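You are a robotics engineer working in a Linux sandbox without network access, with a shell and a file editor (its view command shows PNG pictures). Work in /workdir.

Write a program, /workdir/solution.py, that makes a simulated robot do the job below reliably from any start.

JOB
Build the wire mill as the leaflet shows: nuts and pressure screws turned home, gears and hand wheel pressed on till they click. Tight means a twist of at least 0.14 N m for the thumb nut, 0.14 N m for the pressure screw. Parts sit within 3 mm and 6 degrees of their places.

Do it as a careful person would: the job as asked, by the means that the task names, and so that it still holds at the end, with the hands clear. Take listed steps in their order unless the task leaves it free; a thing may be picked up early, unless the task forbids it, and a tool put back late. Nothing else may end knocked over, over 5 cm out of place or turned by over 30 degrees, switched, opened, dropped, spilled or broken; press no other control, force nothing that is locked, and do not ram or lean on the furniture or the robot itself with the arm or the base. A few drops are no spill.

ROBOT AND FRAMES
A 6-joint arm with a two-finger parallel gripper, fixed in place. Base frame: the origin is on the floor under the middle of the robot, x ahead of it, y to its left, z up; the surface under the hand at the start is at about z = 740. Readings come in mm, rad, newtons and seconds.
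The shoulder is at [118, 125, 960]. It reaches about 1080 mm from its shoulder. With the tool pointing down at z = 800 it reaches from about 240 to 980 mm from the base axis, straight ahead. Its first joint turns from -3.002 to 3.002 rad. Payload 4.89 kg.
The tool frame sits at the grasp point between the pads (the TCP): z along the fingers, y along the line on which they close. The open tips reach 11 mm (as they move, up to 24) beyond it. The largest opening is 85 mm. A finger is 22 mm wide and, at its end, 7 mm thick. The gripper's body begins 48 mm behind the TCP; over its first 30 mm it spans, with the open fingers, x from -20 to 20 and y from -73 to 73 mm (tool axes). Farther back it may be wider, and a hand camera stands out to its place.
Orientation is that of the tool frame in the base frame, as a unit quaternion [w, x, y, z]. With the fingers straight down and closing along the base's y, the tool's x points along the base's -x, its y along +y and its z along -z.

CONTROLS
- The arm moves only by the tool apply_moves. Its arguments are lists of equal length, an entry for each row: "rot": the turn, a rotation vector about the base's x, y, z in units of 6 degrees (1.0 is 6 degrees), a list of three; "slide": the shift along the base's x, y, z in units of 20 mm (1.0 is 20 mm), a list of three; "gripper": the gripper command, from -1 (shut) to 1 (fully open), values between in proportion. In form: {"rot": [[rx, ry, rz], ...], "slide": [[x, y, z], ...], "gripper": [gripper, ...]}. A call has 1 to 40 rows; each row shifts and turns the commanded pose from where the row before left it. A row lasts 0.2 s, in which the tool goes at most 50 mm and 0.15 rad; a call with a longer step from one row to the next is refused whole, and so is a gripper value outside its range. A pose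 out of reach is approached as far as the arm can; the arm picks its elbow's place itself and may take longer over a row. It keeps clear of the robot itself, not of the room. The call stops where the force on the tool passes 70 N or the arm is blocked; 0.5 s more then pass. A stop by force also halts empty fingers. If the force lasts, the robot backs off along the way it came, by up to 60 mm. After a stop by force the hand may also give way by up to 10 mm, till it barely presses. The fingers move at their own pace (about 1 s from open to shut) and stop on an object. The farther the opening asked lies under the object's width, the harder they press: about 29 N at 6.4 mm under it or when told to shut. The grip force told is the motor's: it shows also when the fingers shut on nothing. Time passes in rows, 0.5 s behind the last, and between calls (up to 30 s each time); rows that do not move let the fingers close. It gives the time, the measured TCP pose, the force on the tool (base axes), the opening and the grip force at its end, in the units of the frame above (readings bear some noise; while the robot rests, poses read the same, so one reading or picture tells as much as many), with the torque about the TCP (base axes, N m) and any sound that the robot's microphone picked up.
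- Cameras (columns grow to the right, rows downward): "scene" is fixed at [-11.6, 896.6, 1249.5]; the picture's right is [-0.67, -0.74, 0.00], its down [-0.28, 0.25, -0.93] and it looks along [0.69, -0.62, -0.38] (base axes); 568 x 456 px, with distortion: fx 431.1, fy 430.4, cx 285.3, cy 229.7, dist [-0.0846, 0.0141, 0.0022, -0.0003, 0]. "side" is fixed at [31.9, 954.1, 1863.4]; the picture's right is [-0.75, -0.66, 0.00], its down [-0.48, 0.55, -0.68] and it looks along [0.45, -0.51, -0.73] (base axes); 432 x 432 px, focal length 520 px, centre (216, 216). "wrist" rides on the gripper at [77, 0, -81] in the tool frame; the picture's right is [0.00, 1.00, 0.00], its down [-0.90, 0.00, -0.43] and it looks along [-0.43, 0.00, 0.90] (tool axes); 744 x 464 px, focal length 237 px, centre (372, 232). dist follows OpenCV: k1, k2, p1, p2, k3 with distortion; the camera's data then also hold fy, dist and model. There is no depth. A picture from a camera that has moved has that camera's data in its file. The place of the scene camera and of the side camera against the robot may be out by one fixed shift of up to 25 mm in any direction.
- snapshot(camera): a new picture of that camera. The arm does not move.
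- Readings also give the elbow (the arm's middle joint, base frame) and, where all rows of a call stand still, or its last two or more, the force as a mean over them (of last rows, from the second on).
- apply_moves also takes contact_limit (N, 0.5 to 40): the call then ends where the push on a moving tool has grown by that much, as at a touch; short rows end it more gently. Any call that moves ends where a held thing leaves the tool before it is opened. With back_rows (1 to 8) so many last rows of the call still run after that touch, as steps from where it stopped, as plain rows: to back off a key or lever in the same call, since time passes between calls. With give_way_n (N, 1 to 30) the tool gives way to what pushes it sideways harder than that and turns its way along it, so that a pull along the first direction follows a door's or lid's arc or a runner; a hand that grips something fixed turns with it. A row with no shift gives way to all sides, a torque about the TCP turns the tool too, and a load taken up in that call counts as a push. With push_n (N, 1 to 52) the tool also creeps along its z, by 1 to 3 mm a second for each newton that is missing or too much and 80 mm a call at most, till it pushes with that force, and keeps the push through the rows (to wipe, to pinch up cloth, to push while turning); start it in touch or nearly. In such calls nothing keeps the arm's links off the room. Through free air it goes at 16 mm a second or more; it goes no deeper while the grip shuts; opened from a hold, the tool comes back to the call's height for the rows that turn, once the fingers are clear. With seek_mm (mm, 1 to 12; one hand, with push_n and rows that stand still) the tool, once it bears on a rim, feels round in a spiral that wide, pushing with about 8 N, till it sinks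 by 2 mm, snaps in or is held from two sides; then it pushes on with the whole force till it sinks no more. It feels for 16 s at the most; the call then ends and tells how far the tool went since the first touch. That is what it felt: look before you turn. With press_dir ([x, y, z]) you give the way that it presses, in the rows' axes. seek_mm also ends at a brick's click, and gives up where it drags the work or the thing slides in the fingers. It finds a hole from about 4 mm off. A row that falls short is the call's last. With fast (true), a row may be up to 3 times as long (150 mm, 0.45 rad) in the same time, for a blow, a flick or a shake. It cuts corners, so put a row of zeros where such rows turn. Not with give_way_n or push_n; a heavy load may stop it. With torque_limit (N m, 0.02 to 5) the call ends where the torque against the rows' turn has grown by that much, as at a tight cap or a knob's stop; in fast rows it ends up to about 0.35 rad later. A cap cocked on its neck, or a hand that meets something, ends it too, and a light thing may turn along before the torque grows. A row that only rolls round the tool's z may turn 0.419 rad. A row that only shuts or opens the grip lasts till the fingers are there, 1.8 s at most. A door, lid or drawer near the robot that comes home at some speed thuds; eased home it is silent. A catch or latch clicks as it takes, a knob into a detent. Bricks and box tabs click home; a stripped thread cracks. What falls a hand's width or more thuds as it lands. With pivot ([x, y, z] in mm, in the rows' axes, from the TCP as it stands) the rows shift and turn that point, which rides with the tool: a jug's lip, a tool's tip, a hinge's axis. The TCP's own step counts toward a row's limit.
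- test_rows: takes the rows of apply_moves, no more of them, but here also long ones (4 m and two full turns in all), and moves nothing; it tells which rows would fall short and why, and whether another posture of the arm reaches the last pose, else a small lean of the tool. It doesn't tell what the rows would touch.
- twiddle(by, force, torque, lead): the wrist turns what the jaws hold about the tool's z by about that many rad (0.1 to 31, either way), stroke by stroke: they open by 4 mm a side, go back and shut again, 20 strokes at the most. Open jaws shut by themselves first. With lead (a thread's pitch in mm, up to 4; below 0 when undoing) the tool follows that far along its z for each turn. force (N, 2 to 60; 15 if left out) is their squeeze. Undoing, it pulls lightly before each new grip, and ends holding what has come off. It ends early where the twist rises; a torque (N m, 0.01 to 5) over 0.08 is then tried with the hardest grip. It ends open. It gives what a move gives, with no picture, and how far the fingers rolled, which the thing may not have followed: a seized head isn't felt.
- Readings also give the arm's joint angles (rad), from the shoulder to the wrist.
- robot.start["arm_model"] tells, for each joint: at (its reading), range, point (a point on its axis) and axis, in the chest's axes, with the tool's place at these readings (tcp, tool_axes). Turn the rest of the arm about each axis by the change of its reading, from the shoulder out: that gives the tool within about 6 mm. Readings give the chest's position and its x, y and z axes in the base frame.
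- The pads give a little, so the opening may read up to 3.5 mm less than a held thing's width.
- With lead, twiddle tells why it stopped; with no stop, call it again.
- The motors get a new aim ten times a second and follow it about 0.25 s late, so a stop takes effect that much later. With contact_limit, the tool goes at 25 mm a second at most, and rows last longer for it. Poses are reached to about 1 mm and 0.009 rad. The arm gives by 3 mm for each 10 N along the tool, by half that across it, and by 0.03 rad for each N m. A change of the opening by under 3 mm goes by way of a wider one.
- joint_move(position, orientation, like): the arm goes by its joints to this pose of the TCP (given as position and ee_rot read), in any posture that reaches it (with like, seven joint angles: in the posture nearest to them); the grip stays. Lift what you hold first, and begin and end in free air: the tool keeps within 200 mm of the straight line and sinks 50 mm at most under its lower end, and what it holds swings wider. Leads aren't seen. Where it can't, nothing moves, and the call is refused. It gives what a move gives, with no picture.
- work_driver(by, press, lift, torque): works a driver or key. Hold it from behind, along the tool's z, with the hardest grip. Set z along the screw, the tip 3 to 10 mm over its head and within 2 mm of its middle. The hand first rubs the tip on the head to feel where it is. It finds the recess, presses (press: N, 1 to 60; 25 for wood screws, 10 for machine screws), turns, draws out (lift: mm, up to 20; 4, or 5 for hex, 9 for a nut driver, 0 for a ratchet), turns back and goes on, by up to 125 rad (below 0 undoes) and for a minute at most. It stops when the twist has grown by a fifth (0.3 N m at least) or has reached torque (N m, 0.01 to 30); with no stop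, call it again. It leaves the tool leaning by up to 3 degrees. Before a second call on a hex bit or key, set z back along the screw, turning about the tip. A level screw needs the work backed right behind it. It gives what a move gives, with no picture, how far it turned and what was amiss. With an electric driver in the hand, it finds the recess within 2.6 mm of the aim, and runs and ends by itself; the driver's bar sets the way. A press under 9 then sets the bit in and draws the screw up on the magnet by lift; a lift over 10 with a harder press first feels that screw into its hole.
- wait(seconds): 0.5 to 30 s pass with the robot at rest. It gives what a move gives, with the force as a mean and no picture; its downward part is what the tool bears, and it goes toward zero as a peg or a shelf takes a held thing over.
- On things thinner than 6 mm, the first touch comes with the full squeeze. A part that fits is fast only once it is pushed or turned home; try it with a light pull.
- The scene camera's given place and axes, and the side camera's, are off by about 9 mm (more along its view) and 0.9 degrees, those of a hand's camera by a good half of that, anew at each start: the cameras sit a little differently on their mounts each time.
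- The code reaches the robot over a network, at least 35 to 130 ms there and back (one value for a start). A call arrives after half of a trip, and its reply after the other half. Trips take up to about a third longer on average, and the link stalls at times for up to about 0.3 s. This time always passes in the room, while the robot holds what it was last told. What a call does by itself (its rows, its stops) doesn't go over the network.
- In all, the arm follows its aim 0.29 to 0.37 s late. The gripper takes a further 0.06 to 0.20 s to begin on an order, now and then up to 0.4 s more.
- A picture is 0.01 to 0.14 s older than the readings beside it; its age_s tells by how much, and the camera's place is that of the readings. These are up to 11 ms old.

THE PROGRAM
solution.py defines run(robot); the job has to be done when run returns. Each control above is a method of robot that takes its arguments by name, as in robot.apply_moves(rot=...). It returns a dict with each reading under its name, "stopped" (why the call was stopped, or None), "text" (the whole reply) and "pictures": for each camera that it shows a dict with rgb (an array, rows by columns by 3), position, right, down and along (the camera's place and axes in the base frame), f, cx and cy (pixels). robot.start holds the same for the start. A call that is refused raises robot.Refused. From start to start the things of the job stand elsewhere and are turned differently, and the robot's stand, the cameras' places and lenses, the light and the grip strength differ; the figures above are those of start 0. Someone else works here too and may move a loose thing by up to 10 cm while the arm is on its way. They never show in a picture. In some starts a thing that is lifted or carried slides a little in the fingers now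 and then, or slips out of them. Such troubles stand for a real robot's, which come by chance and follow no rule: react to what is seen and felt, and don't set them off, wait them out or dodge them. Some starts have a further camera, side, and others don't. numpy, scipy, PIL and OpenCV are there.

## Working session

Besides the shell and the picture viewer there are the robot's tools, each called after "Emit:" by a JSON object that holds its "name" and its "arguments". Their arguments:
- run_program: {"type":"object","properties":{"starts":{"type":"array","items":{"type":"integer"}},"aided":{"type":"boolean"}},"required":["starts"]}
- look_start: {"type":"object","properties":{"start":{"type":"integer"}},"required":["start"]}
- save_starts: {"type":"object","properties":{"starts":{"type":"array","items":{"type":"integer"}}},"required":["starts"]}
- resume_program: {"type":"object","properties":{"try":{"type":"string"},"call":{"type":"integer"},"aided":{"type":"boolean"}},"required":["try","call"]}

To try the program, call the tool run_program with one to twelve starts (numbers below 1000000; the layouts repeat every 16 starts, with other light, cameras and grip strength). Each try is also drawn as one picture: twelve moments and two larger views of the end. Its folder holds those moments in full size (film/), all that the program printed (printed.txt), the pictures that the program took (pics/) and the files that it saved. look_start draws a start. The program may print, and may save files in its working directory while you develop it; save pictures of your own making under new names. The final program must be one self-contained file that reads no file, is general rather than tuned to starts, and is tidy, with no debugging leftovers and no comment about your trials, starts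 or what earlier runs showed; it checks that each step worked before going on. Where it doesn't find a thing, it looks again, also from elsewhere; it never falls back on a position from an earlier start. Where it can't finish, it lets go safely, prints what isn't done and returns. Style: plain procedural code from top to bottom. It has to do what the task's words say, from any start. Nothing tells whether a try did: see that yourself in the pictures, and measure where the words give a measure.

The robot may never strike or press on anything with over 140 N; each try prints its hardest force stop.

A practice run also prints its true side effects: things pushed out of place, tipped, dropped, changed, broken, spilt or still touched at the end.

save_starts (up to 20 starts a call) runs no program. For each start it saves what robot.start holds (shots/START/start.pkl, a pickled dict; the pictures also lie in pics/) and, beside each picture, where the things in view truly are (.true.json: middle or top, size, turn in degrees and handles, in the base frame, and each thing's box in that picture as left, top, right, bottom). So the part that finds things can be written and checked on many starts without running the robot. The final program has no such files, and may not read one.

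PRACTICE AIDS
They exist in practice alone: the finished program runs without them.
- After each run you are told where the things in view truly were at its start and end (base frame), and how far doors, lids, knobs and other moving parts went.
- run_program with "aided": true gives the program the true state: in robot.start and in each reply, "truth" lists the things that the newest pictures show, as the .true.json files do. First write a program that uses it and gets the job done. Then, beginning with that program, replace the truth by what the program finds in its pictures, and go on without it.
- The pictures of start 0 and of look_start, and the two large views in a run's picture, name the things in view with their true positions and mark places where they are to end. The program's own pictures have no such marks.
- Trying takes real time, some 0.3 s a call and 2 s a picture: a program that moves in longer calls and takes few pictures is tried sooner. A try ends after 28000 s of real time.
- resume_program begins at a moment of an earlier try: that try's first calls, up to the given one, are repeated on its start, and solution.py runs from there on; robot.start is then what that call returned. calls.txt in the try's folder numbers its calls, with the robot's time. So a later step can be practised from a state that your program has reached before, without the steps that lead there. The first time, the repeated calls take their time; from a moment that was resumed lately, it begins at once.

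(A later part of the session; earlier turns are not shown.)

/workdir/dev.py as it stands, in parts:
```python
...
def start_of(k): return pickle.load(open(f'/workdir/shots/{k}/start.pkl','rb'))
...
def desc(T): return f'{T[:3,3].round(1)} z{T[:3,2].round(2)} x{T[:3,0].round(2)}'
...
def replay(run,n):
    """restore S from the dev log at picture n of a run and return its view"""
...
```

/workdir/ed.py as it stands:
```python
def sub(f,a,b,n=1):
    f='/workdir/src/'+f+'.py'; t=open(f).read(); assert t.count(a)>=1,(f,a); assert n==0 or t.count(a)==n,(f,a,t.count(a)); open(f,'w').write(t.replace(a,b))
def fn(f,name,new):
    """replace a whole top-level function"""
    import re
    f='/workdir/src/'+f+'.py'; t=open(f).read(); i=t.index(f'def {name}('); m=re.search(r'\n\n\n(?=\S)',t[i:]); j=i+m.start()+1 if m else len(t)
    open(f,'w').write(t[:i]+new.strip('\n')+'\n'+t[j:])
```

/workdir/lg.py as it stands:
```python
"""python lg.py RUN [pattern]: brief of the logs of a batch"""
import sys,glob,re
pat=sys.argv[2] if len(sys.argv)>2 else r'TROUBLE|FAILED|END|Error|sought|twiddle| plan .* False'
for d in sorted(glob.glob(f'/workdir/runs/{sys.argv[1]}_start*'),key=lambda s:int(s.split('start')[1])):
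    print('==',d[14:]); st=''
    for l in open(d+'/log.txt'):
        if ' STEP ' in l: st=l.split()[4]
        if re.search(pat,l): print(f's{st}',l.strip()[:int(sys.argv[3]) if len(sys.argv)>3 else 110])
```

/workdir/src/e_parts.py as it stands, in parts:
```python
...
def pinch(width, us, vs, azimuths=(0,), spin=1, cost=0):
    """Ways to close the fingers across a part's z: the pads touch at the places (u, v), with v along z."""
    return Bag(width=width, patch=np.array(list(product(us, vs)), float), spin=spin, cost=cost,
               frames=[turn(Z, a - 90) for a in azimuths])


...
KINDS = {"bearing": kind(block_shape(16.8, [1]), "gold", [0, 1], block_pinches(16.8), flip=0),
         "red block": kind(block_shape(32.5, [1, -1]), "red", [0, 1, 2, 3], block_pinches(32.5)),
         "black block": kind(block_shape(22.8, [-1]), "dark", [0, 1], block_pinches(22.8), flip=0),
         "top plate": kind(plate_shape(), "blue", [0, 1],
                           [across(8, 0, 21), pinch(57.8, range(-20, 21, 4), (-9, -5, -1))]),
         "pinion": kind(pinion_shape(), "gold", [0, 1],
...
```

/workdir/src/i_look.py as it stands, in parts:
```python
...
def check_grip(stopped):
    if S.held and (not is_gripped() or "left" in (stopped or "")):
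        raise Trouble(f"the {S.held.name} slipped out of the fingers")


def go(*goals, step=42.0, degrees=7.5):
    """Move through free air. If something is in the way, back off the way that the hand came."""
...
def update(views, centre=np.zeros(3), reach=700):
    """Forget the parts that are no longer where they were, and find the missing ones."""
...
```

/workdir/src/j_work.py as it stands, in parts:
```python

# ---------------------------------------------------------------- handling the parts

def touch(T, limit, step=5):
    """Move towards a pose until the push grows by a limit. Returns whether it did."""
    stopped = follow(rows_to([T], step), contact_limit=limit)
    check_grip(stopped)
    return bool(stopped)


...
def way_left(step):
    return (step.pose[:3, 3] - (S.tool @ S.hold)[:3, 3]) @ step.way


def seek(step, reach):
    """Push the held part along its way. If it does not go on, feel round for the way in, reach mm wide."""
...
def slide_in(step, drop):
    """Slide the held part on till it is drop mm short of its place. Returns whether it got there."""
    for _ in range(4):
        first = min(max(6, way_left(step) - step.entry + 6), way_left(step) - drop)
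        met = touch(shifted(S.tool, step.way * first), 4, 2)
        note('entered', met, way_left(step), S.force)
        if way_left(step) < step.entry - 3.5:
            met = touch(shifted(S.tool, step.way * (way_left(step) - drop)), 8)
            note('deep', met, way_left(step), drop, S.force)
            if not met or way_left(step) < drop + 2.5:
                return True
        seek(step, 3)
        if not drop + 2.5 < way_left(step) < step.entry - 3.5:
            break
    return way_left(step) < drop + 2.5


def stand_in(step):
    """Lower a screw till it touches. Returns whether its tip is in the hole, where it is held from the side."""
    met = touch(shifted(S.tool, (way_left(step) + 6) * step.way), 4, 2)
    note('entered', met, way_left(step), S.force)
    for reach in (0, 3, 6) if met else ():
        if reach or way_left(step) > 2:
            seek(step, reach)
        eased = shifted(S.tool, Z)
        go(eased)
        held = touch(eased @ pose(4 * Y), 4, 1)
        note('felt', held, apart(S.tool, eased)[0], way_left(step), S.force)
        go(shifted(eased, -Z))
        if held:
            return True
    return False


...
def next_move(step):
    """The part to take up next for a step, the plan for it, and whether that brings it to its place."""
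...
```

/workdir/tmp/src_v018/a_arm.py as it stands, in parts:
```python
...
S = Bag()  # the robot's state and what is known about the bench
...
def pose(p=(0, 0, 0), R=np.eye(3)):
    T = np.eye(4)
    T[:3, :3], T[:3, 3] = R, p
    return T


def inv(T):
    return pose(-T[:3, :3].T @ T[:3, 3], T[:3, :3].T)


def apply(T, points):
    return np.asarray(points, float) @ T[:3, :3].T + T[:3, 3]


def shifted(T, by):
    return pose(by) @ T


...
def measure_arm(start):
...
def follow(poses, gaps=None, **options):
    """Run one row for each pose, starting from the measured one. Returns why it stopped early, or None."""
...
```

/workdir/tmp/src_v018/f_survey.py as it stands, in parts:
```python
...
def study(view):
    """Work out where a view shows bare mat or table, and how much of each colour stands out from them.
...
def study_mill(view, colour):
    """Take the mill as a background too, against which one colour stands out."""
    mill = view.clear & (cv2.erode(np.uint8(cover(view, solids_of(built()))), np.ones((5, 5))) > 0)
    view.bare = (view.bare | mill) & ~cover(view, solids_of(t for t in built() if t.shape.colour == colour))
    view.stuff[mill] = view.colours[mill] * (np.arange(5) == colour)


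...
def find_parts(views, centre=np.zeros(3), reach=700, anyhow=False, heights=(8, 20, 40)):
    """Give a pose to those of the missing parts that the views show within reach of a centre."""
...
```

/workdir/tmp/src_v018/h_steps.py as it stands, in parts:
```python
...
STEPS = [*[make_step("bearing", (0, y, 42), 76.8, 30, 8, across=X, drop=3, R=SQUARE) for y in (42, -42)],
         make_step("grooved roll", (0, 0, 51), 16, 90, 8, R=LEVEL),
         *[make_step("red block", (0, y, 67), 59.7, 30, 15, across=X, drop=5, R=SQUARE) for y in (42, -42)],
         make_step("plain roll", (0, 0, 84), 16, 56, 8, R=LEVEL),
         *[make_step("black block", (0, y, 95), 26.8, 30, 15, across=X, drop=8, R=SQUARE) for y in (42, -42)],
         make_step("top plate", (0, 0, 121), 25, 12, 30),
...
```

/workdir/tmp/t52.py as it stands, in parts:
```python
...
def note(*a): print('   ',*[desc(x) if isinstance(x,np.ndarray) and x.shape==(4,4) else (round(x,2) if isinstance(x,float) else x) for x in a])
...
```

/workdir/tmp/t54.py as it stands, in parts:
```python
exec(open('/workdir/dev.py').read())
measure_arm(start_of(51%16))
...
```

Emit:
{"name": "run_program", "arguments": {"starts": [52,53,54,55,56,57,58,59,60,61,62,63], "aided": true}}

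```text
start 52: the program ran to its end; ended at 1274 s after 611 calls; force stops 0; side effects: none; picture: runs/019_start52/film.png
truly, at the start (base frame, mm): bronze bearing middle [562.0, 632.0, 756.0], turned 117.0 degrees; bronze bearing middle [566.0, 296.0, 756.0], turned 98.0 degrees; red spring block middle [556.0, 336.0, 762.0], turned -90.0 degrees; red spring block middle [542.0, 377.0, 751.0], turned -166.0 degrees; black pressure block middle [633.0, 413.0, 763.0], turned 100.0 degrees; black pressure block middle [621.0, -54.0, 751.0], turned -47.0 degrees; grooved roll middle [626.0, 607.0, 772.0], turned 0.0 degrees; plain roll middle [696.0, 618.0, 772.0], turned 0.0 degrees; top plate middle [785.0, 602.0, 777.0], turned -64.0 degrees; brass pinion middle [706.0, -82.0, 753.0], turned -45.0 degrees; black steel gear middle [621.0, 65.0, 767.0], turned 0.0 degrees; white nylon gear middle [621.0, 5.0, 767.0], turned 0.0 degrees; hand wheel middle [708.0, 114.0, 788.0], turned 180.0 degrees; thumb nut middle [710.0, 486.0, 759.0], turned -37.0 degrees; pressure screw middle [851.0, 88.0, 775.0], turned -108.0 degrees; thumb nut middle [682.0, 346.0, 759.0], turned -14.0 degrees
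truly, at the end (base frame, mm): bronze bearing middle [770.0, 393.0, 794.0], turned 90.0 degrees; bronze bearing middle [770.0, 308.0, 794.0], turned 90.0 degrees; red spring block middle [770.0, 393.0, 819.0], turned -90.0 degrees; red spring block middle [770.0, 308.0, 819.0], turned -89.0 degrees; black pressure block middle [770.0, 393.0, 847.0], turned 90.0 degrees; black pressure block middle [770.0, 308.0, 847.0], turned -90.0 degrees; grooved roll middle [770.0, 333.0, 803.0], turned 0.0 degrees; plain roll middle [770.0, 343.0, 836.0], turned 1.0 degrees; top plate middle [771.0, 351.0, 888.0], turned -90.0 degrees; brass pinion middle [771.0, 351.0, 914.0], turned 90.0 degrees; black steel gear middle [770.0, 289.0, 803.0], turned 0.0 degrees; white nylon gear middle [771.0, 289.0, 835.0], turned 2.0 degrees; hand wheel middle [771.0, 255.0, 803.0], turned 180.0 degrees; thumb nut middle [791.0, 392.0, 880.0], turned -45.0 degrees; pressure screw middle [771.0, 309.0, 882.0], turned -162.0 degrees; thumb nut middle [749.0, 308.0, 880.0], turned -21.0 degrees

start 53: the program ran to its end; ended at 1116 s after 545 calls; force stops 0; side effects: none; picture: runs/019_start53/film.png
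truly, at the start (base frame, mm): bronze bearing middle [586.0, 327.0, 760.0], turned 64.0 degrees; bronze bearing middle [505.0, 458.0, 760.0], turned -9.0 degrees; red spring block middle [402.0, 647.0, 756.0], turned -89.0 degrees; red spring block middle [389.0, 473.0, 751.0], turned 148.0 degrees; black pressure block middle [417.0, 231.0, 758.0], turned 63.0 degrees; black pressure block middle [407.0, 84.0, 757.0], turned -106.0 degrees; grooved roll middle [476.0, 707.0, 772.0], turned 0.0 degrees; plain roll middle [546.0, 717.0, 772.0], turned 0.0 degrees; top plate middle [706.0, 744.0, 777.0], turned 132.0 degrees; brass pinion middle [509.0, 278.0, 771.0], turned -109.0 degrees; black steel gear middle [471.0, 165.0, 767.0], turned 0.0 degrees; white nylon gear middle [471.0, 105.0, 767.0], turned 0.0 degrees; hand wheel middle [558.0, 213.0, 788.0], turned 180.0 degrees; thumb nut middle [655.0, 568.0, 759.0], turned -4.0 degrees; pressure screw middle [591.0, 96.0, 775.0], turned -113.0 degrees; thumb nut middle [530.0, 528.0, 759.0], turned -85.0 degrees
truly, at the end (base frame, mm): bronze bearing middle [621.0, 408.0, 794.0], turned 90.0 degrees; bronze bearing middle [621.0, 493.0, 794.0], turned -90.0 degrees; red spring block middle [621.0, 493.0, 819.0], turned -90.0 degrees; red spring block middle [621.0, 408.0, 819.0], turned -90.0 degrees; black pressure block middle [621.0, 492.0, 847.0], turned 90.0 degrees; black pressure block middle [621.0, 408.0, 847.0], turned -90.0 degrees; grooved roll middle [621.0, 433.0, 803.0], turned 0.0 degrees; plain roll middle [621.0, 443.0, 836.0], turned 1.0 degrees; top plate middle [621.0, 450.0, 888.0], turned 90.0 degrees; brass pinion middle [621.0, 450.0, 914.0], turned -90.0 degrees; black steel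 gear middle [621.0, 389.0, 803.0], turned 0.0 degrees; white nylon gear middle [621.0, 389.0, 835.0], turned 1.0 degrees; hand wheel middle [621.0, 355.0, 803.0], turned 180.0 degrees; thumb nut middle [600.0, 408.0, 880.0], turned -6.0 degrees; pressure screw middle [621.0, 408.0, 882.0], turned -128.0 degrees; thumb nut middle [642.0, 492.0, 880.0], turned -93.0 degrees

start 54: the program ran to its end; ended at 1114 s after 513 calls; force stops 0; side effects: none; picture: runs/019_start54/film.png
truly, at the start (base frame, mm): bronze bearing middle [617.0, 224.0, 760.0], turned -127.0 degrees; bronze bearing middle [454.0, 530.0, 748.0], turned -123.0 degrees; red spring block middle [438.0, 233.0, 751.0], turned 92.0 degrees; red spring block middle [703.0, 191.0, 768.0], turned -2.0 degrees; black pressure block middle [737.0, 525.0, 763.0], turned -106.0 degrees; black pressure block middle [443.0, 165.0, 751.0], turned 37.0 degrees; grooved roll middle [526.0, 607.0, 772.0], turned 0.0 degrees; plain roll middle [596.0, 618.0, 772.0], turned 0.0 degrees; top plate middle [741.0, 692.0, 777.0], turned -3.0 degrees; brass pinion middle [613.0, -22.0, 771.0], turned 55.0 degrees; black steel gear middle [521.0, 65.0, 767.0], turned 0.0 degrees; white nylon gear middle [521.0, 5.0, 767.0], turned 0.0 degrees; hand wheel middle [608.0, 113.0, 788.0], turned 180.0 degrees; thumb nut middle [663.0, 563.0, 759.0], turned -131.0 degrees; pressure screw middle [710.0, -82.0, 763.0], turned -116.0 degrees; thumb nut middle [584.0, 523.0, 759.0], turned 60.0 degrees
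truly, at the end (base frame, mm): bronze bearing middle [671.0, 308.0, 794.0], turned -90.0 degrees; bronze bearing middle [670.0, 392.0, 794.0], turned -90.0 degrees; red spring block middle [671.0, 308.0, 819.0], turned 91.0 degrees; red spring block middle [670.0, 392.0, 819.0], turned -90.0 degrees; black pressure block middle [670.0, 392.0, 847.0], turned -90.0 degrees; black pressure block middle [670.0, 308.0, 847.0], turned -90.0 degrees; grooved roll middle [671.0, 333.0, 803.0], turned 0.0 degrees; plain roll middle [670.0, 344.0, 836.0], turned 0.0 degrees; top plate middle [671.0, 350.0, 888.0], turned -90.0 degrees; brass pinion middle [671.0, 350.0, 914.0], turned 90.0 degrees; black steel gear middle [671.0, 289.0, 803.0], turned 0.0 degrees; white nylon gear middle [670.0, 289.0, 836.0], turned 0.0 degrees; hand wheel middle [671.0, 255.0, 803.0], turned 179.0 degrees; thumb nut middle [650.0, 308.0, 880.0], turned -126.0 degrees; pressure screw middle [671.0, 308.0, 882.0], turned -171.0 degrees; thumb nut middle [691.0, 392.0, 880.0], turned 53.0 degrees

start 55: the program ran to its end; ended at 1231 s after 613 calls; force stops 0; side effects: none; picture: runs/019_start55/film.png
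truly, at the start (base frame, mm): bronze bearing middle [1071.0, 93.0, 756.0], turned 120.0 degrees; bronze bearing middle [655.0, -386.0, 760.0], turned 135.0 degrees; red spring block middle [936.0, -153.0, 768.0], turned 106.0 degrees; red spring block middle [746.0, -142.0, 768.0], turned 40.0 degrees; black pressure block middle [706.0, -62.0, 763.0], turned -157.0 degrees; black pressure block middle [424.0, -290.0, 751.0], turned 131.0 degrees; grooved roll middle [907.0, 93.0, 772.0], turned -45.0 degrees; plain roll middle [964.0, 51.0, 772.0], turned -45.0 degrees; top plate middle [1023.0, -15.0, 777.0], turned 66.0 degrees; brass pinion middle [650.0, -103.0, 771.0], turned -107.0 degrees; black steel gear middle [520.0, -287.0, 767.0], turned -45.0 degrees; white nylon gear middle [478.0, -330.0, 767.0], turned -45.0 degrees; hand wheel middle [616.0, -314.0, 788.0], turned 135.0 degrees; thumb nut middle [782.0, -349.0, 759.0], turned -42.0 degrees; pressure screw middle [698.0, -448.0, 775.0], turned 55.0 degrees; thumb nut middle [748.0, 30.0, 751.0], turned 68.0 degrees
truly, at the end (base frame, mm): bronze bearing middle [799.0, -222.0, 794.0], turned 45.0 degrees; bronze bearing middle [858.0, -162.0, 794.0], turned -135.0 degrees; red spring block middle [798.0, -221.0, 819.0], turned 45.0 degrees; red spring block middle [858.0, -162.0, 819.0], turned 45.0 degrees; black pressure block middle [858.0, -162.0, 847.0], turned -135.0 degrees; black pressure block middle [798.0, -221.0, 847.0], turned 45.0 degrees; grooved roll middle [816.0, -204.0, 803.0], turned -45.0 degrees; plain roll middle [823.0, -196.0, 836.0], turned -45.0 degrees; top plate middle [828.0, -191.0, 888.0], turned 45.0 degrees; brass pinion middle [828.0, -191.0, 914.0],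 turned -135.0 degrees; black steel gear middle [785.0, -235.0, 803.0], turned -45.0 degrees; white nylon gear middle [785.0, -235.0, 836.0], turned -45.0 degrees; hand wheel middle [761.0, -259.0, 803.0], turned 134.0 degrees; thumb nut middle [873.0, -177.0, 880.0], turned -50.0 degrees; pressure screw middle [798.0, -221.0, 882.0], turned 25.0 degrees; thumb nut middle [783.0, -207.0, 880.0], turned -20.0 degrees

start 56: the program ran to its end; ended at 1076 s after 524 calls; force stops 0; side effects: none; picture: runs/019_start56/film.png
truly, at the start (base frame, mm): bronze bearing middle [697.0, 601.0, 760.0], turned -79.0 degrees; bronze bearing middle [533.0, 164.0, 760.0], turned -33.0 degrees; red spring block middle [717.0, 499.0, 768.0], turned -62.0 degrees; red spring block middle [613.0, 213.0, 768.0], turned 46.0 degrees; black pressure block middle [647.0, 449.0, 763.0], turned 158.0 degrees; black pressure block middle [490.0, 538.0, 751.0], turned 10.0 degrees; grooved roll middle [576.0, 607.0, 772.0], turned 0.0 degrees; plain roll middle [646.0, 617.0, 772.0], turned 0.0 degrees; top plate middle [761.0, 605.0, 777.0], turned -90.0 degrees; brass pinion middle [617.0, -82.0, 759.0], turned 36.0 degrees; black steel gear middle [571.0, 65.0, 767.0], turned 0.0 degrees; white nylon gear middle [571.0, 5.0, 767.0], turned 0.0 degrees; hand wheel middle [658.0, 113.0, 788.0], turned 180.0 degrees; thumb nut middle [494.0, 353.0, 747.0], turned -86.0 degrees; pressure screw middle [820.0, -16.0, 775.0], turned 14.0 degrees; thumb nut middle [802.0, 690.0, 759.0], turned -105.0 degrees
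truly, at the end (base frame, mm): bronze bearing middle [721.0, 392.0, 794.0], turned -90.0 degrees; bronze bearing middle [721.0, 308.0, 794.0], turned -90.0 degrees; red spring block middle [721.0, 308.0, 819.0], turned -90.0 degrees; red spring block middle [721.0, 392.0, 819.0], turned 90.0 degrees; black pressure block middle [721.0, 308.0, 847.0], turned 91.0 degrees; black pressure block middle [721.0, 392.0, 847.0], turned 90.0 degrees; grooved roll middle [721.0, 333.0, 803.0], turned 0.0 degrees; plain roll middle [721.0, 343.0, 836.0], turned 0.0 degrees; top plate middle [721.0, 350.0, 888.0], turned -90.0 degrees; brass pinion middle [720.0, 350.0, 914.0], turned 90.0 degrees; black steel gear middle [721.0, 289.0, 803.0], turned 0.0 degrees; white nylon gear middle [721.0, 289.0, 836.0], turned 0.0 degrees; hand wheel middle [721.0, 255.0, 803.0], turned 180.0 degrees; thumb nut middle [742.0, 392.0, 880.0], turned -87.0 degrees; pressure screw middle [721.0, 308.0, 882.0], turned -13.0 degrees; thumb nut middle [700.0, 308.0, 880.0], turned -109.0 degrees

start 57: the program ran to its end; ended at 1359 s after 659 calls; force stops 0; side effects: none; picture: runs/019_start57/film.png
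truly, at the start (base frame, mm): bronze bearing middle [532.0, 737.0, 748.0], turned -39.0 degrees; bronze bearing middle [762.0, 454.0, 760.0], turned -56.0 degrees; red spring block middle [698.0, 180.0, 768.0], turned 8.0 degrees; red spring block middle [406.0, 368.0, 757.0], turned 97.0 degrees; black pressure block middle [515.0, 467.0, 763.0], turned -133.0 degrees; black pressure block middle [748.0, 281.0, 763.0], turned 158.0 degrees; grooved roll middle [367.0, 518.0, 772.0], turned 45.0 degrees; plain roll middle [409.0, 575.0, 772.0], turned 45.0 degrees; top plate middle [499.0, 648.0, 777.0], turned -45.0 degrees; brass pinion middle [919.0, 98.0, 753.0], turned -94.0 degrees; black steel gear middle [747.0, 132.0, 767.0], turned 45.0 degrees; white nylon gear middle [789.0, 89.0, 767.0], turned 45.0 degrees; hand wheel middle [774.0, 227.0, 788.0], turned -135.0 degrees; thumb nut middle [645.0, 618.0, 751.0], turned -28.0 degrees; pressure screw middle [833.0, 49.0, 763.0], turned -178.0 degrees; thumb nut middle [431.0, 704.0, 759.0], turned 124.0 degrees
truly, at the end (base frame, mm): bronze bearing middle [622.0, 469.0, 794.0], turned -45.0 degrees; bronze bearing middle [681.0, 409.0, 794.0], turned -45.0 degrees; red spring block middle [621.0, 469.0, 819.0], turned -45.0 degrees; red spring block middle [681.0, 409.0, 819.0], turned 135.0 degrees; black pressure block middle [622.0, 469.0, 847.0], turned -45.0 degrees; black pressure block middle [681.0, 409.0, 847.0], turned 135.0 degrees; grooved roll middle [664.0, 427.0, 803.0], turned 45.0 degrees; plain roll middle [657.0, 434.0, 836.0], turned 46.0 degrees; top plate middle [652.0, 440.0, 888.0], turned -45.0 degrees; brass pinion middle [651.0, 439.0, 914.0], turned 135.0 degrees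; black steel gear middle [695.0, 396.0, 803.0], turned 45.0 degrees; white nylon gear middle [696.0, 395.0, 835.0], turned 46.0 degrees; hand wheel middle [719.0, 372.0, 803.0], turned -136.0 degrees; thumb nut middle [666.0, 394.0, 880.0], turned -34.0 degrees; pressure screw middle [622.0, 469.0, 882.0], turned -168.0 degrees; thumb nut middle [637.0, 483.0, 880.0], turned 121.0 degrees

start 58: the program ran to its end; ended at 1100 s after 511 calls; force stops 0; side effects: none; picture: runs/019_start58/film.png
truly, at the start (base frame, mm): bronze bearing middle [558.0, 281.0, 760.0], turned -157.0 degrees; bronze bearing middle [502.0, 386.0, 751.0], turned 157.0 degrees; red spring block middle [760.0, 457.0, 768.0], turned -38.0 degrees; red spring block middle [505.0, 453.0, 756.0], turned -123.0 degrees; black pressure block middle [638.0, 446.0, 763.0], turned -96.0 degrees; black pressure block middle [781.0, 255.0, 763.0], turned -85.0 degrees; grooved roll middle [576.0, 607.0, 772.0], turned 0.0 degrees; plain roll middle [646.0, 618.0, 772.0], turned 0.0 degrees; top plate middle [805.0, 644.0, 777.0], turned 73.0 degrees; brass pinion middle [516.0, -50.0, 759.0], turned -67.0 degrees; black steel gear middle [571.0, 65.0, 767.0], turned 0.0 degrees; white nylon gear middle [571.0, 5.0, 767.0], turned 0.0 degrees; hand wheel middle [658.0, 114.0, 788.0], turned 180.0 degrees; thumb nut middle [511.0, 657.0, 751.0], turned 91.0 degrees; pressure screw middle [847.0, -37.0, 763.0], turned 10.0 degrees; thumb nut middle [763.0, 548.0, 759.0], turned 95.0 degrees
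truly, at the end (base frame, mm): bronze bearing middle [720.0, 393.0, 794.0], turned -90.0 degrees; bronze bearing middle [721.0, 308.0, 794.0], turned -90.0 degrees; red spring block middle [721.0, 308.0, 819.0], turned -90.0 degrees; red spring block middle [720.0, 393.0, 819.0], turned -90.0 degrees; black pressure block middle [721.0, 393.0, 847.0], turned -90.0 degrees; black pressure block middle [721.0, 308.0, 847.0], turned -90.0 degrees; grooved roll middle [721.0, 333.0, 803.0], turned 0.0 degrees; plain roll middle [721.0, 344.0, 836.0], turned 0.0 degrees; top plate middle [720.0, 350.0, 888.0], turned 90.0 degrees; brass pinion middle [720.0, 350.0, 914.0], turned -90.0 degrees; black steel gear middle [721.0, 289.0, 803.0], turned 0.0 degrees; white nylon gear middle [721.0, 289.0, 836.0], turned 0.0 degrees; hand wheel middle [721.0, 255.0, 803.0], turned -180.0 degrees; thumb nut middle [700.0, 308.0, 880.0], turned 12.0 degrees; pressure screw middle [720.0, 392.0, 882.0], turned -44.0 degrees; thumb nut middle [742.0, 392.0, 880.0], turned 92.0 degrees

start 59: the program ran to its end; ended at 1108 s after 554 calls; force stops 0; side effects: none; picture: runs/019_start59/film.png
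truly, at the start (base frame, mm): bronze bearing middle [565.0, 338.0, 756.0], turned 145.0 degrees; bronze bearing middle [868.0, 392.0, 760.0], turned 15.0 degrees; red spring block middle [857.0, 462.0, 768.0], turned 62.0 degrees; red spring block middle [860.0, 339.0, 768.0], turned -176.0 degrees; black pressure block middle [569.0, 444.0, 761.0], turned 129.0 degrees; black pressure block middle [765.0, 465.0, 763.0], turned 43.0 degrees; grooved roll middle [626.0, 607.0, 772.0], turned 0.0 degrees; plain roll middle [696.0, 618.0, 772.0], turned 0.0 degrees; top plate middle [837.0, 667.0, 777.0], turned 134.0 degrees; brass pinion middle [667.0, -72.0, 759.0], turned -177.0 degrees; black steel gear middle [621.0, 65.0, 767.0], turned 0.0 degrees; white nylon gear middle [621.0, 5.0, 767.0], turned 0.0 degrees; hand wheel middle [708.0, 114.0, 788.0], turned 180.0 degrees; thumb nut middle [679.0, 314.0, 759.0], turned 41.0 degrees; pressure screw middle [764.0, 236.0, 775.0], turned 119.0 degrees; thumb nut middle [620.0, 341.0, 759.0], turned -68.0 degrees
truly, at the end (base frame, mm): bronze bearing middle [772.0, 393.0, 794.0], turned 90.0 degrees; bronze bearing middle [771.0, 308.0, 794.0], turned 90.0 degrees; red spring block middle [771.0, 308.0, 819.0], turned 90.0 degrees; red spring block middle [771.0, 393.0, 819.0], turned -90.0 degrees; black pressure block middle [771.0, 309.0, 847.0], turned 90.0 degrees; black pressure block middle [771.0, 393.0, 847.0], turned 90.0 degrees; grooved roll middle [771.0, 333.0, 803.0], turned 0.0 degrees; plain roll middle [771.0, 344.0, 836.0], turned 0.0 degrees; top plate middle [771.0, 350.0, 888.0], turned 90.0 degrees; brass pinion middle [771.0, 349.0, 914.0], turned -90.0 degrees; black steel gear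 middle [771.0, 289.0, 803.0], turned 0.0 degrees; white nylon gear middle [771.0, 289.0, 836.0], turned 0.0 degrees; hand wheel middle [771.0, 256.0, 803.0], turned 179.0 degrees; thumb nut middle [750.0, 308.0, 880.0], turned 38.0 degrees; pressure screw middle [771.0, 392.0, 882.0], turned 126.0 degrees; thumb nut middle [792.0, 392.0, 880.0], turned -77.0 degrees

start 60: the program ran to its end; ended at 1127 s after 559 calls; force stops 0; side effects: none; picture: runs/019_start60/film.png
truly, at the start (base frame, mm): bronze bearing middle [1087.0, -112.0, 754.0], turned -165.0 degrees; bronze bearing middle [816.0, 97.0, 754.0], turned -70.0 degrees; red spring block middle [825.0, -13.0, 768.0], turned -59.0 degrees; red spring block middle [504.0, -210.0, 756.0], turned 60.0 degrees; black pressure block middle [950.0, -48.0, 763.0], turned 98.0 degrees; black pressure block middle [887.0, -273.0, 763.0], turned 9.0 degrees; grooved roll middle [907.0, 93.0, 772.0], turned -45.0 degrees; plain roll middle [964.0, 51.0, 772.0], turned -45.0 degrees; top plate middle [1071.0, -23.0, 777.0], turned -129.0 degrees; brass pinion middle [488.0, -437.0, 759.0], turned 98.0 degrees; black steel gear middle [520.0, -287.0, 767.0], turned -45.0 degrees; white nylon gear middle [478.0, -330.0, 767.0], turned -45.0 degrees; hand wheel middle [616.0, -314.0, 788.0], turned 135.0 degrees; thumb nut middle [799.0, -89.0, 759.0], turned -86.0 degrees; pressure screw middle [439.0, -281.0, 763.0], turned 143.0 degrees; thumb nut middle [855.0, -64.0, 759.0], turned 98.0 degrees
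truly, at the end (base frame, mm): bronze bearing middle [799.0, -222.0, 794.0], turned -135.0 degrees; bronze bearing middle [858.0, -162.0, 794.0], turned -135.0 degrees; red spring block middle [859.0, -162.0, 819.0], turned -135.0 degrees; red spring block middle [799.0, -222.0, 819.0], turned 45.0 degrees; black pressure block middle [858.0, -162.0, 847.0], turned 45.0 degrees; black pressure block middle [799.0, -222.0, 847.0], turned 45.0 degrees; grooved roll middle [816.0, -204.0, 803.0], turned -45.0 degrees; plain roll middle [824.0, -197.0, 836.0], turned -45.0 degrees; top plate middle [828.0, -191.0, 888.0], turned -135.0 degrees; brass pinion middle [828.0, -191.0, 914.0], turned 45.0 degrees; black steel gear middle [785.0, -235.0, 803.0], turned -45.0 degrees; white nylon gear middle [785.0, -236.0, 836.0], turned -45.0 degrees; hand wheel middle [762.0, -259.0, 803.0], turned 135.0 degrees; thumb nut middle [784.0, -207.0, 880.0], turned -91.0 degrees; pressure screw middle [858.0, -162.0, 882.0], turned 149.0 degrees; thumb nut middle [873.0, -177.0, 880.0], turned 92.0 degrees

start 61: the program ran to its end; ended at 1020 s after 482 calls; force stops 0; side effects: none; picture: runs/019_start61/film.png
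truly, at the start (base frame, mm): bronze bearing middle [594.0, 761.0, 760.0], turned -4.0 degrees; bronze bearing middle [399.0, 560.0, 748.0], turned -133.0 degrees; red spring block middle [389.0, 745.0, 756.0], turned -1.0 degrees; red spring block middle [584.0, 272.0, 768.0], turned 161.0 degrees; black pressure block middle [485.0, 249.0, 763.0], turned -20.0 degrees; black pressure block middle [713.0, 267.0, 763.0], turned -149.0 degrees; grooved roll middle [476.0, 707.0, 772.0], turned 0.0 degrees; plain roll middle [546.0, 717.0, 772.0], turned 0.0 degrees; top plate middle [717.0, 746.0, 777.0], turned -159.0 degrees; brass pinion middle [432.0, 265.0, 771.0], turned 160.0 degrees; black steel gear middle [471.0, 165.0, 767.0], turned 0.0 degrees; white nylon gear middle [471.0, 105.0, 767.0], turned 0.0 degrees; hand wheel middle [558.0, 213.0, 788.0], turned 180.0 degrees; thumb nut middle [400.0, 444.0, 747.0], turned 140.0 degrees; pressure screw middle [767.0, 79.0, 763.0], turned 115.0 degrees; thumb nut middle [662.0, 659.0, 759.0], turned -139.0 degrees
truly, at the end (base frame, mm): bronze bearing middle [621.0, 407.0, 794.0], turned 90.0 degrees; bronze bearing middle [621.0, 492.0, 794.0], turned -90.0 degrees; red spring block middle [621.0, 407.0, 819.0], turned -90.0 degrees; red spring block middle [621.0, 492.0, 819.0], turned 90.0 degrees; black pressure block middle [621.0, 408.0, 847.0], turned -90.0 degrees; black pressure block middle [621.0, 492.0, 847.0], turned -90.0 degrees; grooved roll middle [621.0, 433.0, 803.0], turned 0.0 degrees; plain roll middle [621.0, 443.0, 836.0], turned 0.0 degrees; top plate middle [621.0, 450.0, 888.0], turned -90.0 degrees; brass pinion middle [621.0, 450.0, 914.0], turned 90.0 degrees; black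 steel gear middle [621.0, 388.0, 803.0], turned 0.0 degrees; white nylon gear middle [621.0, 388.0, 836.0], turned 0.0 degrees; hand wheel middle [621.0, 355.0, 803.0], turned 180.0 degrees; thumb nut middle [600.0, 408.0, 880.0], turned 135.0 degrees; pressure screw middle [621.0, 492.0, 882.0], turned 61.0 degrees; thumb nut middle [642.0, 492.0, 880.0], turned -149.0 degrees

start 62: the program ran to its end; ended at 1008 s after 490 calls; force stops 0; side effects: none; picture: runs/019_start62/film.png
truly, at the start (base frame, mm): bronze bearing middle [640.0, 249.0, 760.0], turned -134.0 degrees; bronze bearing middle [620.0, 43.0, 760.0], turned -8.0 degrees; red spring block middle [774.0, 539.0, 768.0], turned 142.0 degrees; red spring block middle [709.0, 236.0, 768.0], turned 78.0 degrees; black pressure block middle [483.0, 228.0, 763.0], turned -179.0 degrees; black pressure block middle [773.0, 180.0, 763.0], turned 119.0 degrees; grooved roll middle [526.0, 607.0, 772.0], turned 0.0 degrees; plain roll middle [596.0, 617.0, 772.0], turned 0.0 degrees; top plate middle [692.0, 639.0, 777.0], turned 61.0 degrees; brass pinion middle [450.0, 144.0, 759.0], turned -166.0 degrees; black steel gear middle [521.0, 65.0, 767.0], turned 0.0 degrees; white nylon gear middle [521.0, 5.0, 767.0], turned 0.0 degrees; hand wheel middle [608.0, 113.0, 788.0], turned 180.0 degrees; thumb nut middle [589.0, 502.0, 759.0], turned 80.0 degrees; pressure screw middle [537.0, 336.0, 775.0], turned -178.0 degrees; thumb nut middle [580.0, 226.0, 759.0], turned 105.0 degrees
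truly, at the end (base frame, mm): bronze bearing middle [671.0, 308.0, 794.0], turned -90.0 degrees; bronze bearing middle [671.0, 393.0, 794.0], turned -90.0 degrees; red spring block middle [671.0, 393.0, 819.0], turned 90.0 degrees; red spring block middle [671.0, 309.0, 819.0], turned 90.0 degrees; black pressure block middle [671.0, 393.0, 847.0], turned -90.0 degrees; black pressure block middle [671.0, 309.0, 847.0], turned 90.0 degrees; grooved roll middle [671.0, 333.0, 803.0], turned 0.0 degrees; plain roll middle [671.0, 344.0, 836.0], turned 0.0 degrees; top plate middle [671.0, 350.0, 888.0], turned 90.0 degrees; brass pinion middle [671.0, 350.0, 914.0], turned -90.0 degrees; black steel gear middle [671.0, 289.0, 803.0], turned 0.0 degrees; white nylon gear middle [671.0, 289.0, 836.0], turned 0.0 degrees; hand wheel middle [671.0, 256.0, 803.0], turned 180.0 degrees; thumb nut middle [692.0, 392.0, 880.0], turned 67.0 degrees; pressure screw middle [671.0, 392.0, 882.0], turned 147.0 degrees; thumb nut middle [650.0, 308.0, 880.0], turned 99.0 degrees

start 63: the program ran to its end; ended at 1181 s after 556 calls; force stops 0; side effects: none; picture: runs/019_start63/film.png
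truly, at the start (base frame, mm): bronze bearing middle [668.0, 591.0, 760.0], turned -155.0 degrees; bronze bearing middle [753.0, 552.0, 760.0], turned -101.0 degrees; red spring block middle [638.0, 845.0, 751.0], turned 117.0 degrees; red spring block middle [792.0, 281.0, 768.0], turned -90.0 degrees; black pressure block middle [587.0, 221.0, 763.0], turned 55.0 degrees; black pressure block middle [720.0, 149.0, 763.0], turned 110.0 degrees; grooved roll middle [576.0, 707.0, 772.0], turned 0.0 degrees; plain roll middle [646.0, 718.0, 772.0], turned 0.0 degrees; top plate middle [733.0, 744.0, 777.0], turned -54.0 degrees; brass pinion middle [825.0, 38.0, 753.0], turned -34.0 degrees; black steel gear middle [571.0, 165.0, 767.0], turned 0.0 degrees; white nylon gear middle [571.0, 105.0, 767.0], turned 0.0 degrees; hand wheel middle [658.0, 214.0, 788.0], turned 180.0 degrees; thumb nut middle [635.0, 455.0, 759.0], turned -35.0 degrees; pressure screw middle [517.0, 228.0, 763.0], turned 69.0 degrees; thumb nut middle [647.0, 289.0, 759.0], turned 8.0 degrees
truly, at the end (base frame, mm): bronze bearing middle [721.0, 493.0, 794.0], turned -90.0 degrees; bronze bearing middle [721.0, 408.0, 794.0], turned -90.0 degrees; red spring block middle [721.0, 409.0, 819.0], turned 90.0 degrees; red spring block middle [721.0, 493.0, 819.0], turned -90.0 degrees; black pressure block middle [721.0, 408.0, 847.0], turned 90.0 degrees; black pressure block middle [721.0, 493.0, 847.0], turned 90.0 degrees; grooved roll middle [721.0, 433.0, 803.0], turned 0.0 degrees; plain roll middle [721.0, 444.0, 836.0], turned 1.0 degrees; top plate middle [721.0, 450.0, 888.0], turned -90.0 degrees; brass pinion middle [721.0, 450.0, 914.0], turned 90.0 degrees; black steel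 gear middle [721.0, 389.0, 803.0], turned 0.0 degrees; white nylon gear middle [720.0, 389.0, 835.0], turned 0.0 degrees; hand wheel middle [721.0, 356.0, 803.0], turned 180.0 degrees; thumb nut middle [700.0, 408.0, 880.0], turned -41.0 degrees; pressure screw middle [721.0, 492.0, 882.0], turned 24.0 degrees; thumb nut middle [742.0, 492.0, 880.0], turned -3.0 degrees
```

```bash
cd /workdir; python lg.py 019 'TROUBLE|FAILED|CRASH|bumped|sought|pressed|mill at|felt False|twiddle 0.22 None' 130; for d in runs/019_start*; do echo -n "${d#runs/019_start}: "; grep -B1 'twiddle 0.22 the' $d/log.txt | grep stroke | awk '{printf "%s ", $6}'; grep -E 'seated pressure' $d/log.txt | awk '{printf "| %s %s ", $9,$11}'; echo; done
```

```text
== 019_start52
s7 403.2 #215 p47 pressed 24.54 2.86 [-0.6,-0.1,1.2]
s8 431.7 #229 p49 TROUBLE the top plate slipped out of the fingers
s10 617.4 #312 p60 TROUBLE the thumb nut slipped out of the fingers
s10 639.3 #324 p65 mill at 0.61 0.61 <[-0.31,0.04,0.0] z[0.0,-0.0,1.0] x[1.0,0.0,-0.0]>
s16 1198.0 #575 p85 TROUBLE the pinion slipped out of the fingers
s16 1219.3 #587 p90 mill at 0.46 0.63 <[-1.1,-0.1,0.0] z[0.0,-0.0,1.0] x[1.0,0.0,-0.0]>
s16 1269.0 #607 p96 pressed 17.32 0.64 [2.2,-0.7,1.7]
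== 019_start53
s7 403.2 #221 p45 pressed 23.50 5.30 [0.8,-2.4,1.5]
s10 664.9 #328 p54 twiddle 0.22 None
== 019_start54
s6 317.0 #168 p38 pressed 23.89 5.49 [-3.0,-0.1,1.2]
s10 582.0 #287 p56 pressed 8.59 -0.81 [-3.2,-2.0,4.4]
s10 663.3 #308 p56 twiddle 0.22 None
s13 768.1 #367 p63 pressed 15.73 1.83 [-0.86,-0.53,0.36]
== 019_start55
s6 336.6 #189 p38 TROUBLE the black block slipped out of the fingers
s9 493.0 #269 p52 pressed 8.64 9.14 [-0.5,0.7,6.6]
s9 497.9 #270 p52 sought -0.46 [-0.0,-0.4,6.5]
s12 824.4 #415 p64 pressed 18.13 4.13 [-0.1,-3.1,-2.4]
s13 859.5 #438 p66 pressed 15.41 -0.35 [0.8,-2.0,0.6]
s15 1024.2 #512 p70 TROUBLE the pressure screw slipped out of the fingers
== 019_start56
s9 389.1 #219 p49 pressed 9.53 8.74 [0.2,0.6,6.5]
s9 395.0 #220 p49 sought -1.36 [0.7,-0.0,6.6]
s13 746.5 #372 p63 pressed 14.64 -0.86 [-1.1,-2.5,-0.4]
== 019_start57
s1 116.4 #56 p20 TROUBLE the bearing slipped out of the fingers
s8 404.5 #219 p48 pressed 24.62 -0.18 [-0.6,0.0,-4.3]
s11 708.5 #352 p61 pressed 15.06 14.73 [-0.5,-6.8,-0.5]
s11 712.4 #353 p61 sought 0.35 [-0.5,-5.5,-0.7]
s12 740.3 #371 p63 pressed 17.80 10.42 [-0.3,-3.5,-3.5]
s13 808.1 #410 p67 pressed 15.48 1.06 [0.3,-1.0,-2.6]
s14 842.7 #428 p69 pressed 4.92 4.92 [-1.0,0.3,5.4]
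s14 862.9 #440 p69 TROUBLE the pressure screw does not turn home
s14 878.5 #451 p74 mill at 0.64 0.64 <[-0.02,0.16,0.0] z[0.0,-0.0,1.0] x[1.0,0.0,-0.0]>
s14 910.8 #464 p76 pressed 3.76 3.76 [0.9,3.5,6.1]
s15 1120.3 #552 p85 pressed 5.37 5.39 [-0.9,-0.0,5.4]
s15 1123.0 #554 p85 felt False 3.94 5.19 [1.9,0.6,4.5]
s15 1126.2 #556 p85 pressed 5.39 5.40 [-0.9,-0.4,6.1]
s15 1135.7 #557 p85 sought -0.16 [-0.9,-1.6,5.9]
== 019_start58
s10 641.2 #298 p52 twiddle 0.22 None
== 019_start59
s3 255.2 #136 p31 pressed 56.59 43.81 [-4.7,0.2,1.1]
s8 416.4 #234 p46 pressed 24.65 0.58 [0.5,0.0,-3.7]
s11 683.3 #345 p55 pressed 13.57 2.20 [-1.5,-4.4,0.2]
s13 756.8 #394 p59 pressed 14.92 -0.58 [-1.5,-2.9,0.2]
s14 791.9 #410 p61 pressed 5.86 5.86 [-2.1,-1.1,5.1]
s14 794.6 #412 p61 felt False 3.57 5.76 [1.9,-0.5,2.1]
s14 797.9 #414 p61 pressed 5.75 5.75 [-1.8,0.6,5.9]
s14 801.9 #415 p61 sought -0.04 [-0.8,-0.1,5.2]
s15 955.7 #482 p64 pressed 4.29 -0.31 [-0.6,4.3,5.0]
== 019_start60
s10 517.6 #276 p49 pressed 9.41 9.31 [-1.0,-0.2,7.0]
s10 521.4 #277 p49 sought 0.11 [-1.3,0.4,6.3]
s12 709.8 #348 p55 TROUBLE the pressure screw slipped out of the fingers
== 019_start61
== 019_start62
s11 614.6 #295 p53 pressed 13.31 3.18 [-0.4,-1.8,-1.8]
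s12 650.5 #319 p55 pressed 16.76 3.45 [0.0,-1.8,-2.8]
== 019_start63
s11 684.3 #322 p55 TROUBLE the white gear slipped out of the fingers
s11 703.3 #334 p60 mill at 0.62 0.66 <[-0.61,0.05,-0.0] z[0.0,0.0,1.0] x[1.0,0.0,-0.0]>
s11 735.8 #347 p62 pressed 13.95 13.66 [-0.2,-7.1,0.3]
s11 740.4 #348 p62 sought 0.86 [-0.3,-5.8,0.3]
s13 811.7 #393 p66 pressed 15.25 -0.55 [-0.8,-2.3,-0.1]
s16 1175.3 #552 p76 pressed 17.32 1.02 [-0.7,-0.4,2.8]
52: 6.02 6.04 6.00 6.12 | 3.03 [0.46,0.61,0.44] | 3.04 [-0.1,0.37,0.66] 
53: 6.03 6.14 6.01 | 2.84 [-0.53,0.07,0.06] | 2.92 [-0.14,0.53,-0.02] 
54: 6.10 6.16 6.15 | 2.88 [-0.48,-0.01,0.52] | 2.91 [-0.35,-0.25,0.44] 
55: 6.00 5.98 5.99 6.05 | 2.96 [-0.7,0.51,0.21] | 3.02 [-0.48,0.39,0.33] 
56: 6.07 6.03 6.14 5.96 | 2.89 [0.12,0.64,0.76] | 2.84 [-0.4,0.67,0.95] 
57: 6.00 5.99 6.31 6.01 | 0.83 [-0.12,-0.19,-0.05] | 3.00 [0.75,0.21,0.14] | 3.02 [0.69,-0.07,0.14] 
58: 6.00 6.13 5.96 | 2.85 [-0.34,0.29,0.24] | 2.80 [-0.43,0.05,0.41] 
59: 6.05 6.03 5.99 5.98 | 2.89 [-0.38,-0.47,0.35] | 2.92 [-0.6,-0.13,0.71] 
60: 6.00 6.03 6.05 6.14 | 3.09 [-0.17,0.66,0.08] | 3.00 [-0.14,0.74,0.16] 
61: 6.00 5.98 6.14 6.14 | 2.98 [0.16,0.67,0.24] | 3.01 [0.02,0.36,0.15] 
62: 5.98 5.99 6.06 6.00 | 2.91 [-0.75,-0.31,0.15] | 2.96 [-0.39,0.05,0.01] 
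63: 6.00 6.02 6.14 6.13 | 2.97 [-0.27,-0.02,0.29] | 2.97 [-0.13,-0.09,0.32] 
```

```bash
cd /workdir; grep -l crack runs/01[5-9]*/replies.txt; cat > tmp/e1.py <<'E'
from ed import *
fn('j_work','seek','''def seek(step, reach, drop):
    """Push the held part along its way. If it does not go on, feel round for the way in, reach mm wide."""
    push, left = {"push_n": 8, "press_dir": (S.mill[:3, :3] @ step.way).tolist()}, way_left(step)
    check_grip(follow([S.tool] * 8, **push))
    note('pressed', left, way_left(step), S.force)
    if way_left(step) > max(left - 2, drop + 2):
        check_grip(follow([S.tool] * 3, seek_mm=reach, **push))
        note('sought', way_left(step), S.force)
''')
sub('j_work','        seek(step, 3)\n','        seek(step, 3, drop)\n')
fn('j_work','stand_in','''def stand_in(step):
    """Lower a screw till it touches. Returns whether its tip is in the hole, where it is held from the side."""
    met = touch(shifted(S.tool, (way_left(step) + 6) * step.way), 4, 2)
    note('entered', met, way_left(step), S.force)
    for reach, drop in ((3, 0), (6, -9)) if met else ():
        if way_left(step) > drop + 2:
            seek(step, reach, drop)
        low = S.tool
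        go(shifted(low, (1 + GIVE * max(0, S.force[2] + 2)) * Z))
        held = touch(shifted(low, Z) @ pose(4 * Y), 4, 1)
        note('felt', held, (S.tool - low)[:3, 3], way_left(step), S.force)
        go(low)
        if held:
            return True
    return False
''')
sub('j_work','''# ---------------------------------------------------------------- handling the parts

''','''# ---------------------------------------------------------------- handling the parts

GIVE = 0.3  # how far the arm gives along the tool, in mm for each N


''')
E
PYTHONPATH=. python tmp/e1.py; awk -F'[# ]' '$2>=425 && $2<=433' runs/019_start57/replies.txt | cut -c1-200;  awk -F'[# ]' '$2>=462 && $2<=469' runs/019_start57/replies.txt | cut -c1-200; grep -E '^#(21[3-6]) ' runs/019_start52/replies.txt | cut -c1-260; grep -E '^#(13[4-9]) ' runs/019_start59/replies.txt | cut -c1-200
```

```text
#425 837.9 apply_moves 1  p[0.8,40.8,168.5] F[-0.0,-0.6,-2.0] T[0.02,-0.02,0.03] gap 50.4 36.0 
#426 838.8 apply_moves 1  p[-0.8,40.7,167.3] F[0.7,0.7,-1.6] T[-0.04,0.0,-0.01] gap 50.4 36.2 
#427 840.4 apply_moves 8 {'contact_limit': 4} p[-0.6,40.8,164.1] F[-0.64,-0.64,0.2] T[-0.03,-0.01,-0.02] gap 50.4 36.7 stopped in row 5: the force on the tool changed by as much as was asked; the comm
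#428 842.7 apply_moves 8 {'push_n': 8, 'press_dir': [0.0, 0.0, -1.0]} p[-0.5,40.8,164.1] F[-1.6,0.7,6.4] T[0.04,0.04,-0.03] gap 50.4 36.2 mean force: [-0.97, -0.5, 5.44]
#429 843.6 apply_moves 1  p[-0.5,40.8,164.1] F[-0.6,0.2,4.6] T[-0.04,0.02,0.01] gap 50.4 36.6 
#430 845.3 apply_moves 5 {'contact_limit': 4} p[-1.9,40.3,164.2] F[-1.3,-0.2,2.2] T[-0.01,0.06,0.01] gap 50.4 35.6 stopped in row 5: the force on the tool changed by as much as was asked; the commande
#431 846.2 apply_moves 1  p[-1.3,40.5,164.2] F[-1.4,0.4,4.7] T[-0.01,0.06,0.02] gap 50.4 36.4 
#432 848.4 apply_moves 1  p[-1.4,40.5,164.2] F[0.21,0.64,0.1] T[0.04,-0.0,0.02] gap 57.4 0.1 mean force: [0.05, 0.38, 0.3] | heard: thud
#433 849.3 apply_moves 1  p[-0.6,40.5,171.6] F[-0.21,0.21,0.0] T[0.01,-0.04,0.02] gap 57.4 0.0 
#462 907.0 apply_moves 2 {'contact_limit': 6} p[0.3,41.2,172.3] F[0.0,0.71,-0.4] T[-0.01,0.02,0.02] gap 50.8 36.1 
#463 908.5 apply_moves 8 {'contact_limit': 4} p[0.3,42.4,167.4] F[-0.1,1.6,-3.3] T[0.04,-0.01,-0.01] gap 50.8 36.6 stopped in row 4: the force on the tool changed by as much as was asked; the commande
#464 910.8 apply_moves 8 {'push_n': 8, 'press_dir': [0.0, 0.0, -1.0]} p[0.3,42.4,167.4] F[1.9,4.0,6.2] T[0.03,0.1,0.02] gap 50.8 36.2 mean force: [-1.81, 3.08, 6.09]
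#465 911.8 apply_moves 1  p[0.3,42.4,167.4] F[1.5,4.6,2.7] T[0.01,0.06,0.04] gap 50.8 36.7 
#466 913.2 apply_moves 5 {'contact_limit': 4} p[0.3,42.4,167.4] F[0.0,1.3,-2.4] T[0.02,0.02,0.03] gap 50.8 36.1 stopped in row 4: the force on the tool changed by as much as was asked; the commanded p
#467 914.1 apply_moves 1  p[0.3,42.4,167.4] F[-0.4,0.4,-2.6] T[0.06,-0.03,-0.01] gap 50.8 36.6 mean force: [-0.02, 0.52, -3.14]
#468 915.2 apply_moves 1  p[0.3,42.4,167.5] F[-0.35,-0.64,-0.1] T[-0.0,-0.0,-0.02] gap 56.6 0.1 mean force: [0.08, 0.0, -0.66]
#469 916.2 apply_moves 1  p[0.1,42.4,177.4] F[-0.28,0.28,-0.7] T[-0.02,0.04,-0.02] gap 56.6 0.0 
#213 399.2 apply_moves 1  p[-3.3,-42.2,149.7] F[-0.0,-0.1,-0.6] T[-0.02,-0.01,0.05] gap 23.1 24.4 
#214 400.9 apply_moves 5 {'contact_limit': 4} p[-3.9,-42.1,144.7] F[-0.9,0.2,-1.6] T[0.0,0.04,0.02] gap 23.1 24.2 stopped in row 5: the force on the tool changed by as much as was asked; the commanded pose now lies on the row's line, as far along as the tool g
#215 403.2 apply_moves 8 {'push_n': 8, 'press_dir': [0.0, 0.0, -1.0]} p[-3.9,-42.2,123.0] F[-2.2,-0.9,7.4] T[0.11,0.05,0.02] gap 23.1 24.6 mean force: [-0.62, -0.12, 1.17]
#216 405.8 apply_moves 1  p[-4.0,-42.2,123.0] F[0.1,0.8,0.1] T[-0.01,-0.02,-0.02] gap 29.5 0.1 mean force: [-0.09, -0.05, -0.13]
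#134 251.2 apply_moves 1  p[-2.7,41.7,155.4] F[0.1,0.4,-0.1] T[-0.02,0.01,-0.01] gap 23.0 36.3 
#135 252.9 apply_moves 5 {'contact_limit': 4} p[-2.6,41.9,148.9] F[-2.0,0.7,-1.1] T[0.07,0.11,-0.06] gap 23.0 36.5 stopped in row 5: the force on the tool changed by as much as was asked; the commande
#136 255.2 apply_moves 8 {'push_n': 8, 'press_dir': [0.0, 0.0, -1.0]} p[-2.8,41.8,136.1] F[-5.0,0.0,1.4] T[-0.01,0.13,-0.0] gap 23.0 36.9 mean force: [-4.71, 0.18, 1.06]
#137 256.6 apply_moves 3 {'contact_limit': 4} p[-2.5,41.7,130.1] F[-4.8,0.2,1.2] T[-0.02,0.19,-0.0] gap 23.0 36.3 
#138 258.9 apply_moves 8 {'contact_limit': 8} p[-2.4,41.7,92.7] F[-4.0,-0.1,4.1] T[0.0,0.21,-0.03] gap 23.0 36.8 
#139 260.7 apply_moves 1  p[-2.5,41.7,92.7] F[-0.1,0.2,0.2] T[0.03,-0.02,-0.0] gap 29.1 0.0 mean force: [-0.01, -0.06, 0.11]
```

```bash
cd /workdir; cat > tmp/e1.py <<'E'
from ed import *
fn('j_work','stand_in','''def is_in_hole():
    """Whether the held screw, eased off what it stands on, is held from the side."""
    low = S.tool
    go(shifted(low, (1 + GIVE * max(0, S.force[2] + 2)) * Z))
    held = touch(shifted(low, Z) @ pose(4 * Y), 4, 1)
    note('felt', held, (S.tool - low)[:3, 3], S.force)
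    go(low)
    return held


def stand_in(step):
    """Lower a screw till it touches. Returns whether its tip has found the hole."""
    if not touch(shifted(S.tool, (way_left(step) + 6) * step.way), 4, 2):
        return False
    note('entered', way_left(step), S.force)
    if way_left(step) > 2:
        seek(step, 3, 0)
    if is_in_hole():
        return True
    seek(step, 6, -step.entry)
    return is_in_hole()
''')
sub('j_work','''    """Push the held part along its way. If it does not go on, feel round for the way in, reach mm wide."""''','''    """Push the held part on. If it is stuck more than drop mm short, feel round for the way in, reach mm wide."""''')
E
PYTHONPATH=. python tmp/e1.py; cat > tmp/t55.py <<'E'
exec(open('/workdir/dev.py').read())
def note(*a): print('   ',*[desc(x) if isinstance(x,np.ndarray) and x.shape==(4,4) else (round(float(x),2) if isinstance(x,(float,np.floating)) else x) for x in a])
measure_arm(start_of(50%16))
views=[replay('018_start50',n) for n in range(46,51)]
for v in views: study(v)
th=[t for t in S.things if t.name=='black block']
print([(t.pose is not None and desc(t.pose),t.built) for t in th])
t=[t for t in th if t.pose is None or abs(t.pose[2,3]-95)<2][0]; t.pose=None;t.built=False;t.last=pose((-14,-104,11))
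update(views,reach=260)
print('mill')
for view in views: study_mill(view, KINDS['black block'].colour)
find_parts(views, reach=100, anyhow=True, heights=range(14, 180, 11))
print([(apply(inv(S.mill),x['centre']),x['tilt']) for x in S.truth if 'black p' in x['name']])
def hunt(name): return [t]
a,p,d=next_move(STEPS[6]); print(a.name,d,desc(a.pose@p.G),p.pinch.width,p.opening,p.cost)
E
python tmp/t55.py 2>&1 | grep -v there
```

```text
[('[ 0. 42. 95.] z[0. 0. 1.] x[0. 1. 0.]', False), ('[-216.1 -271.    -0.6] z[0. 0. 1.] x[-0.81  0.59 -0.  ]', False)]
mill
    find black block 0.68 0 0.82 [ -5.6  23.8 109.3] z[-0.14  0.09  0.99] x[0.7  0.71 0.04]
[(array([-216.11, -270.91,   -1.09]), 0), (array([ -5.99,  24.  , 109.91]), 9)]
black block True [-14.3  31.  133.9] z[ 0.32 -0.26 -0.91] x[ 0.64 -0.65  0.41] 22.6 29.6 3.1814844709602523
```

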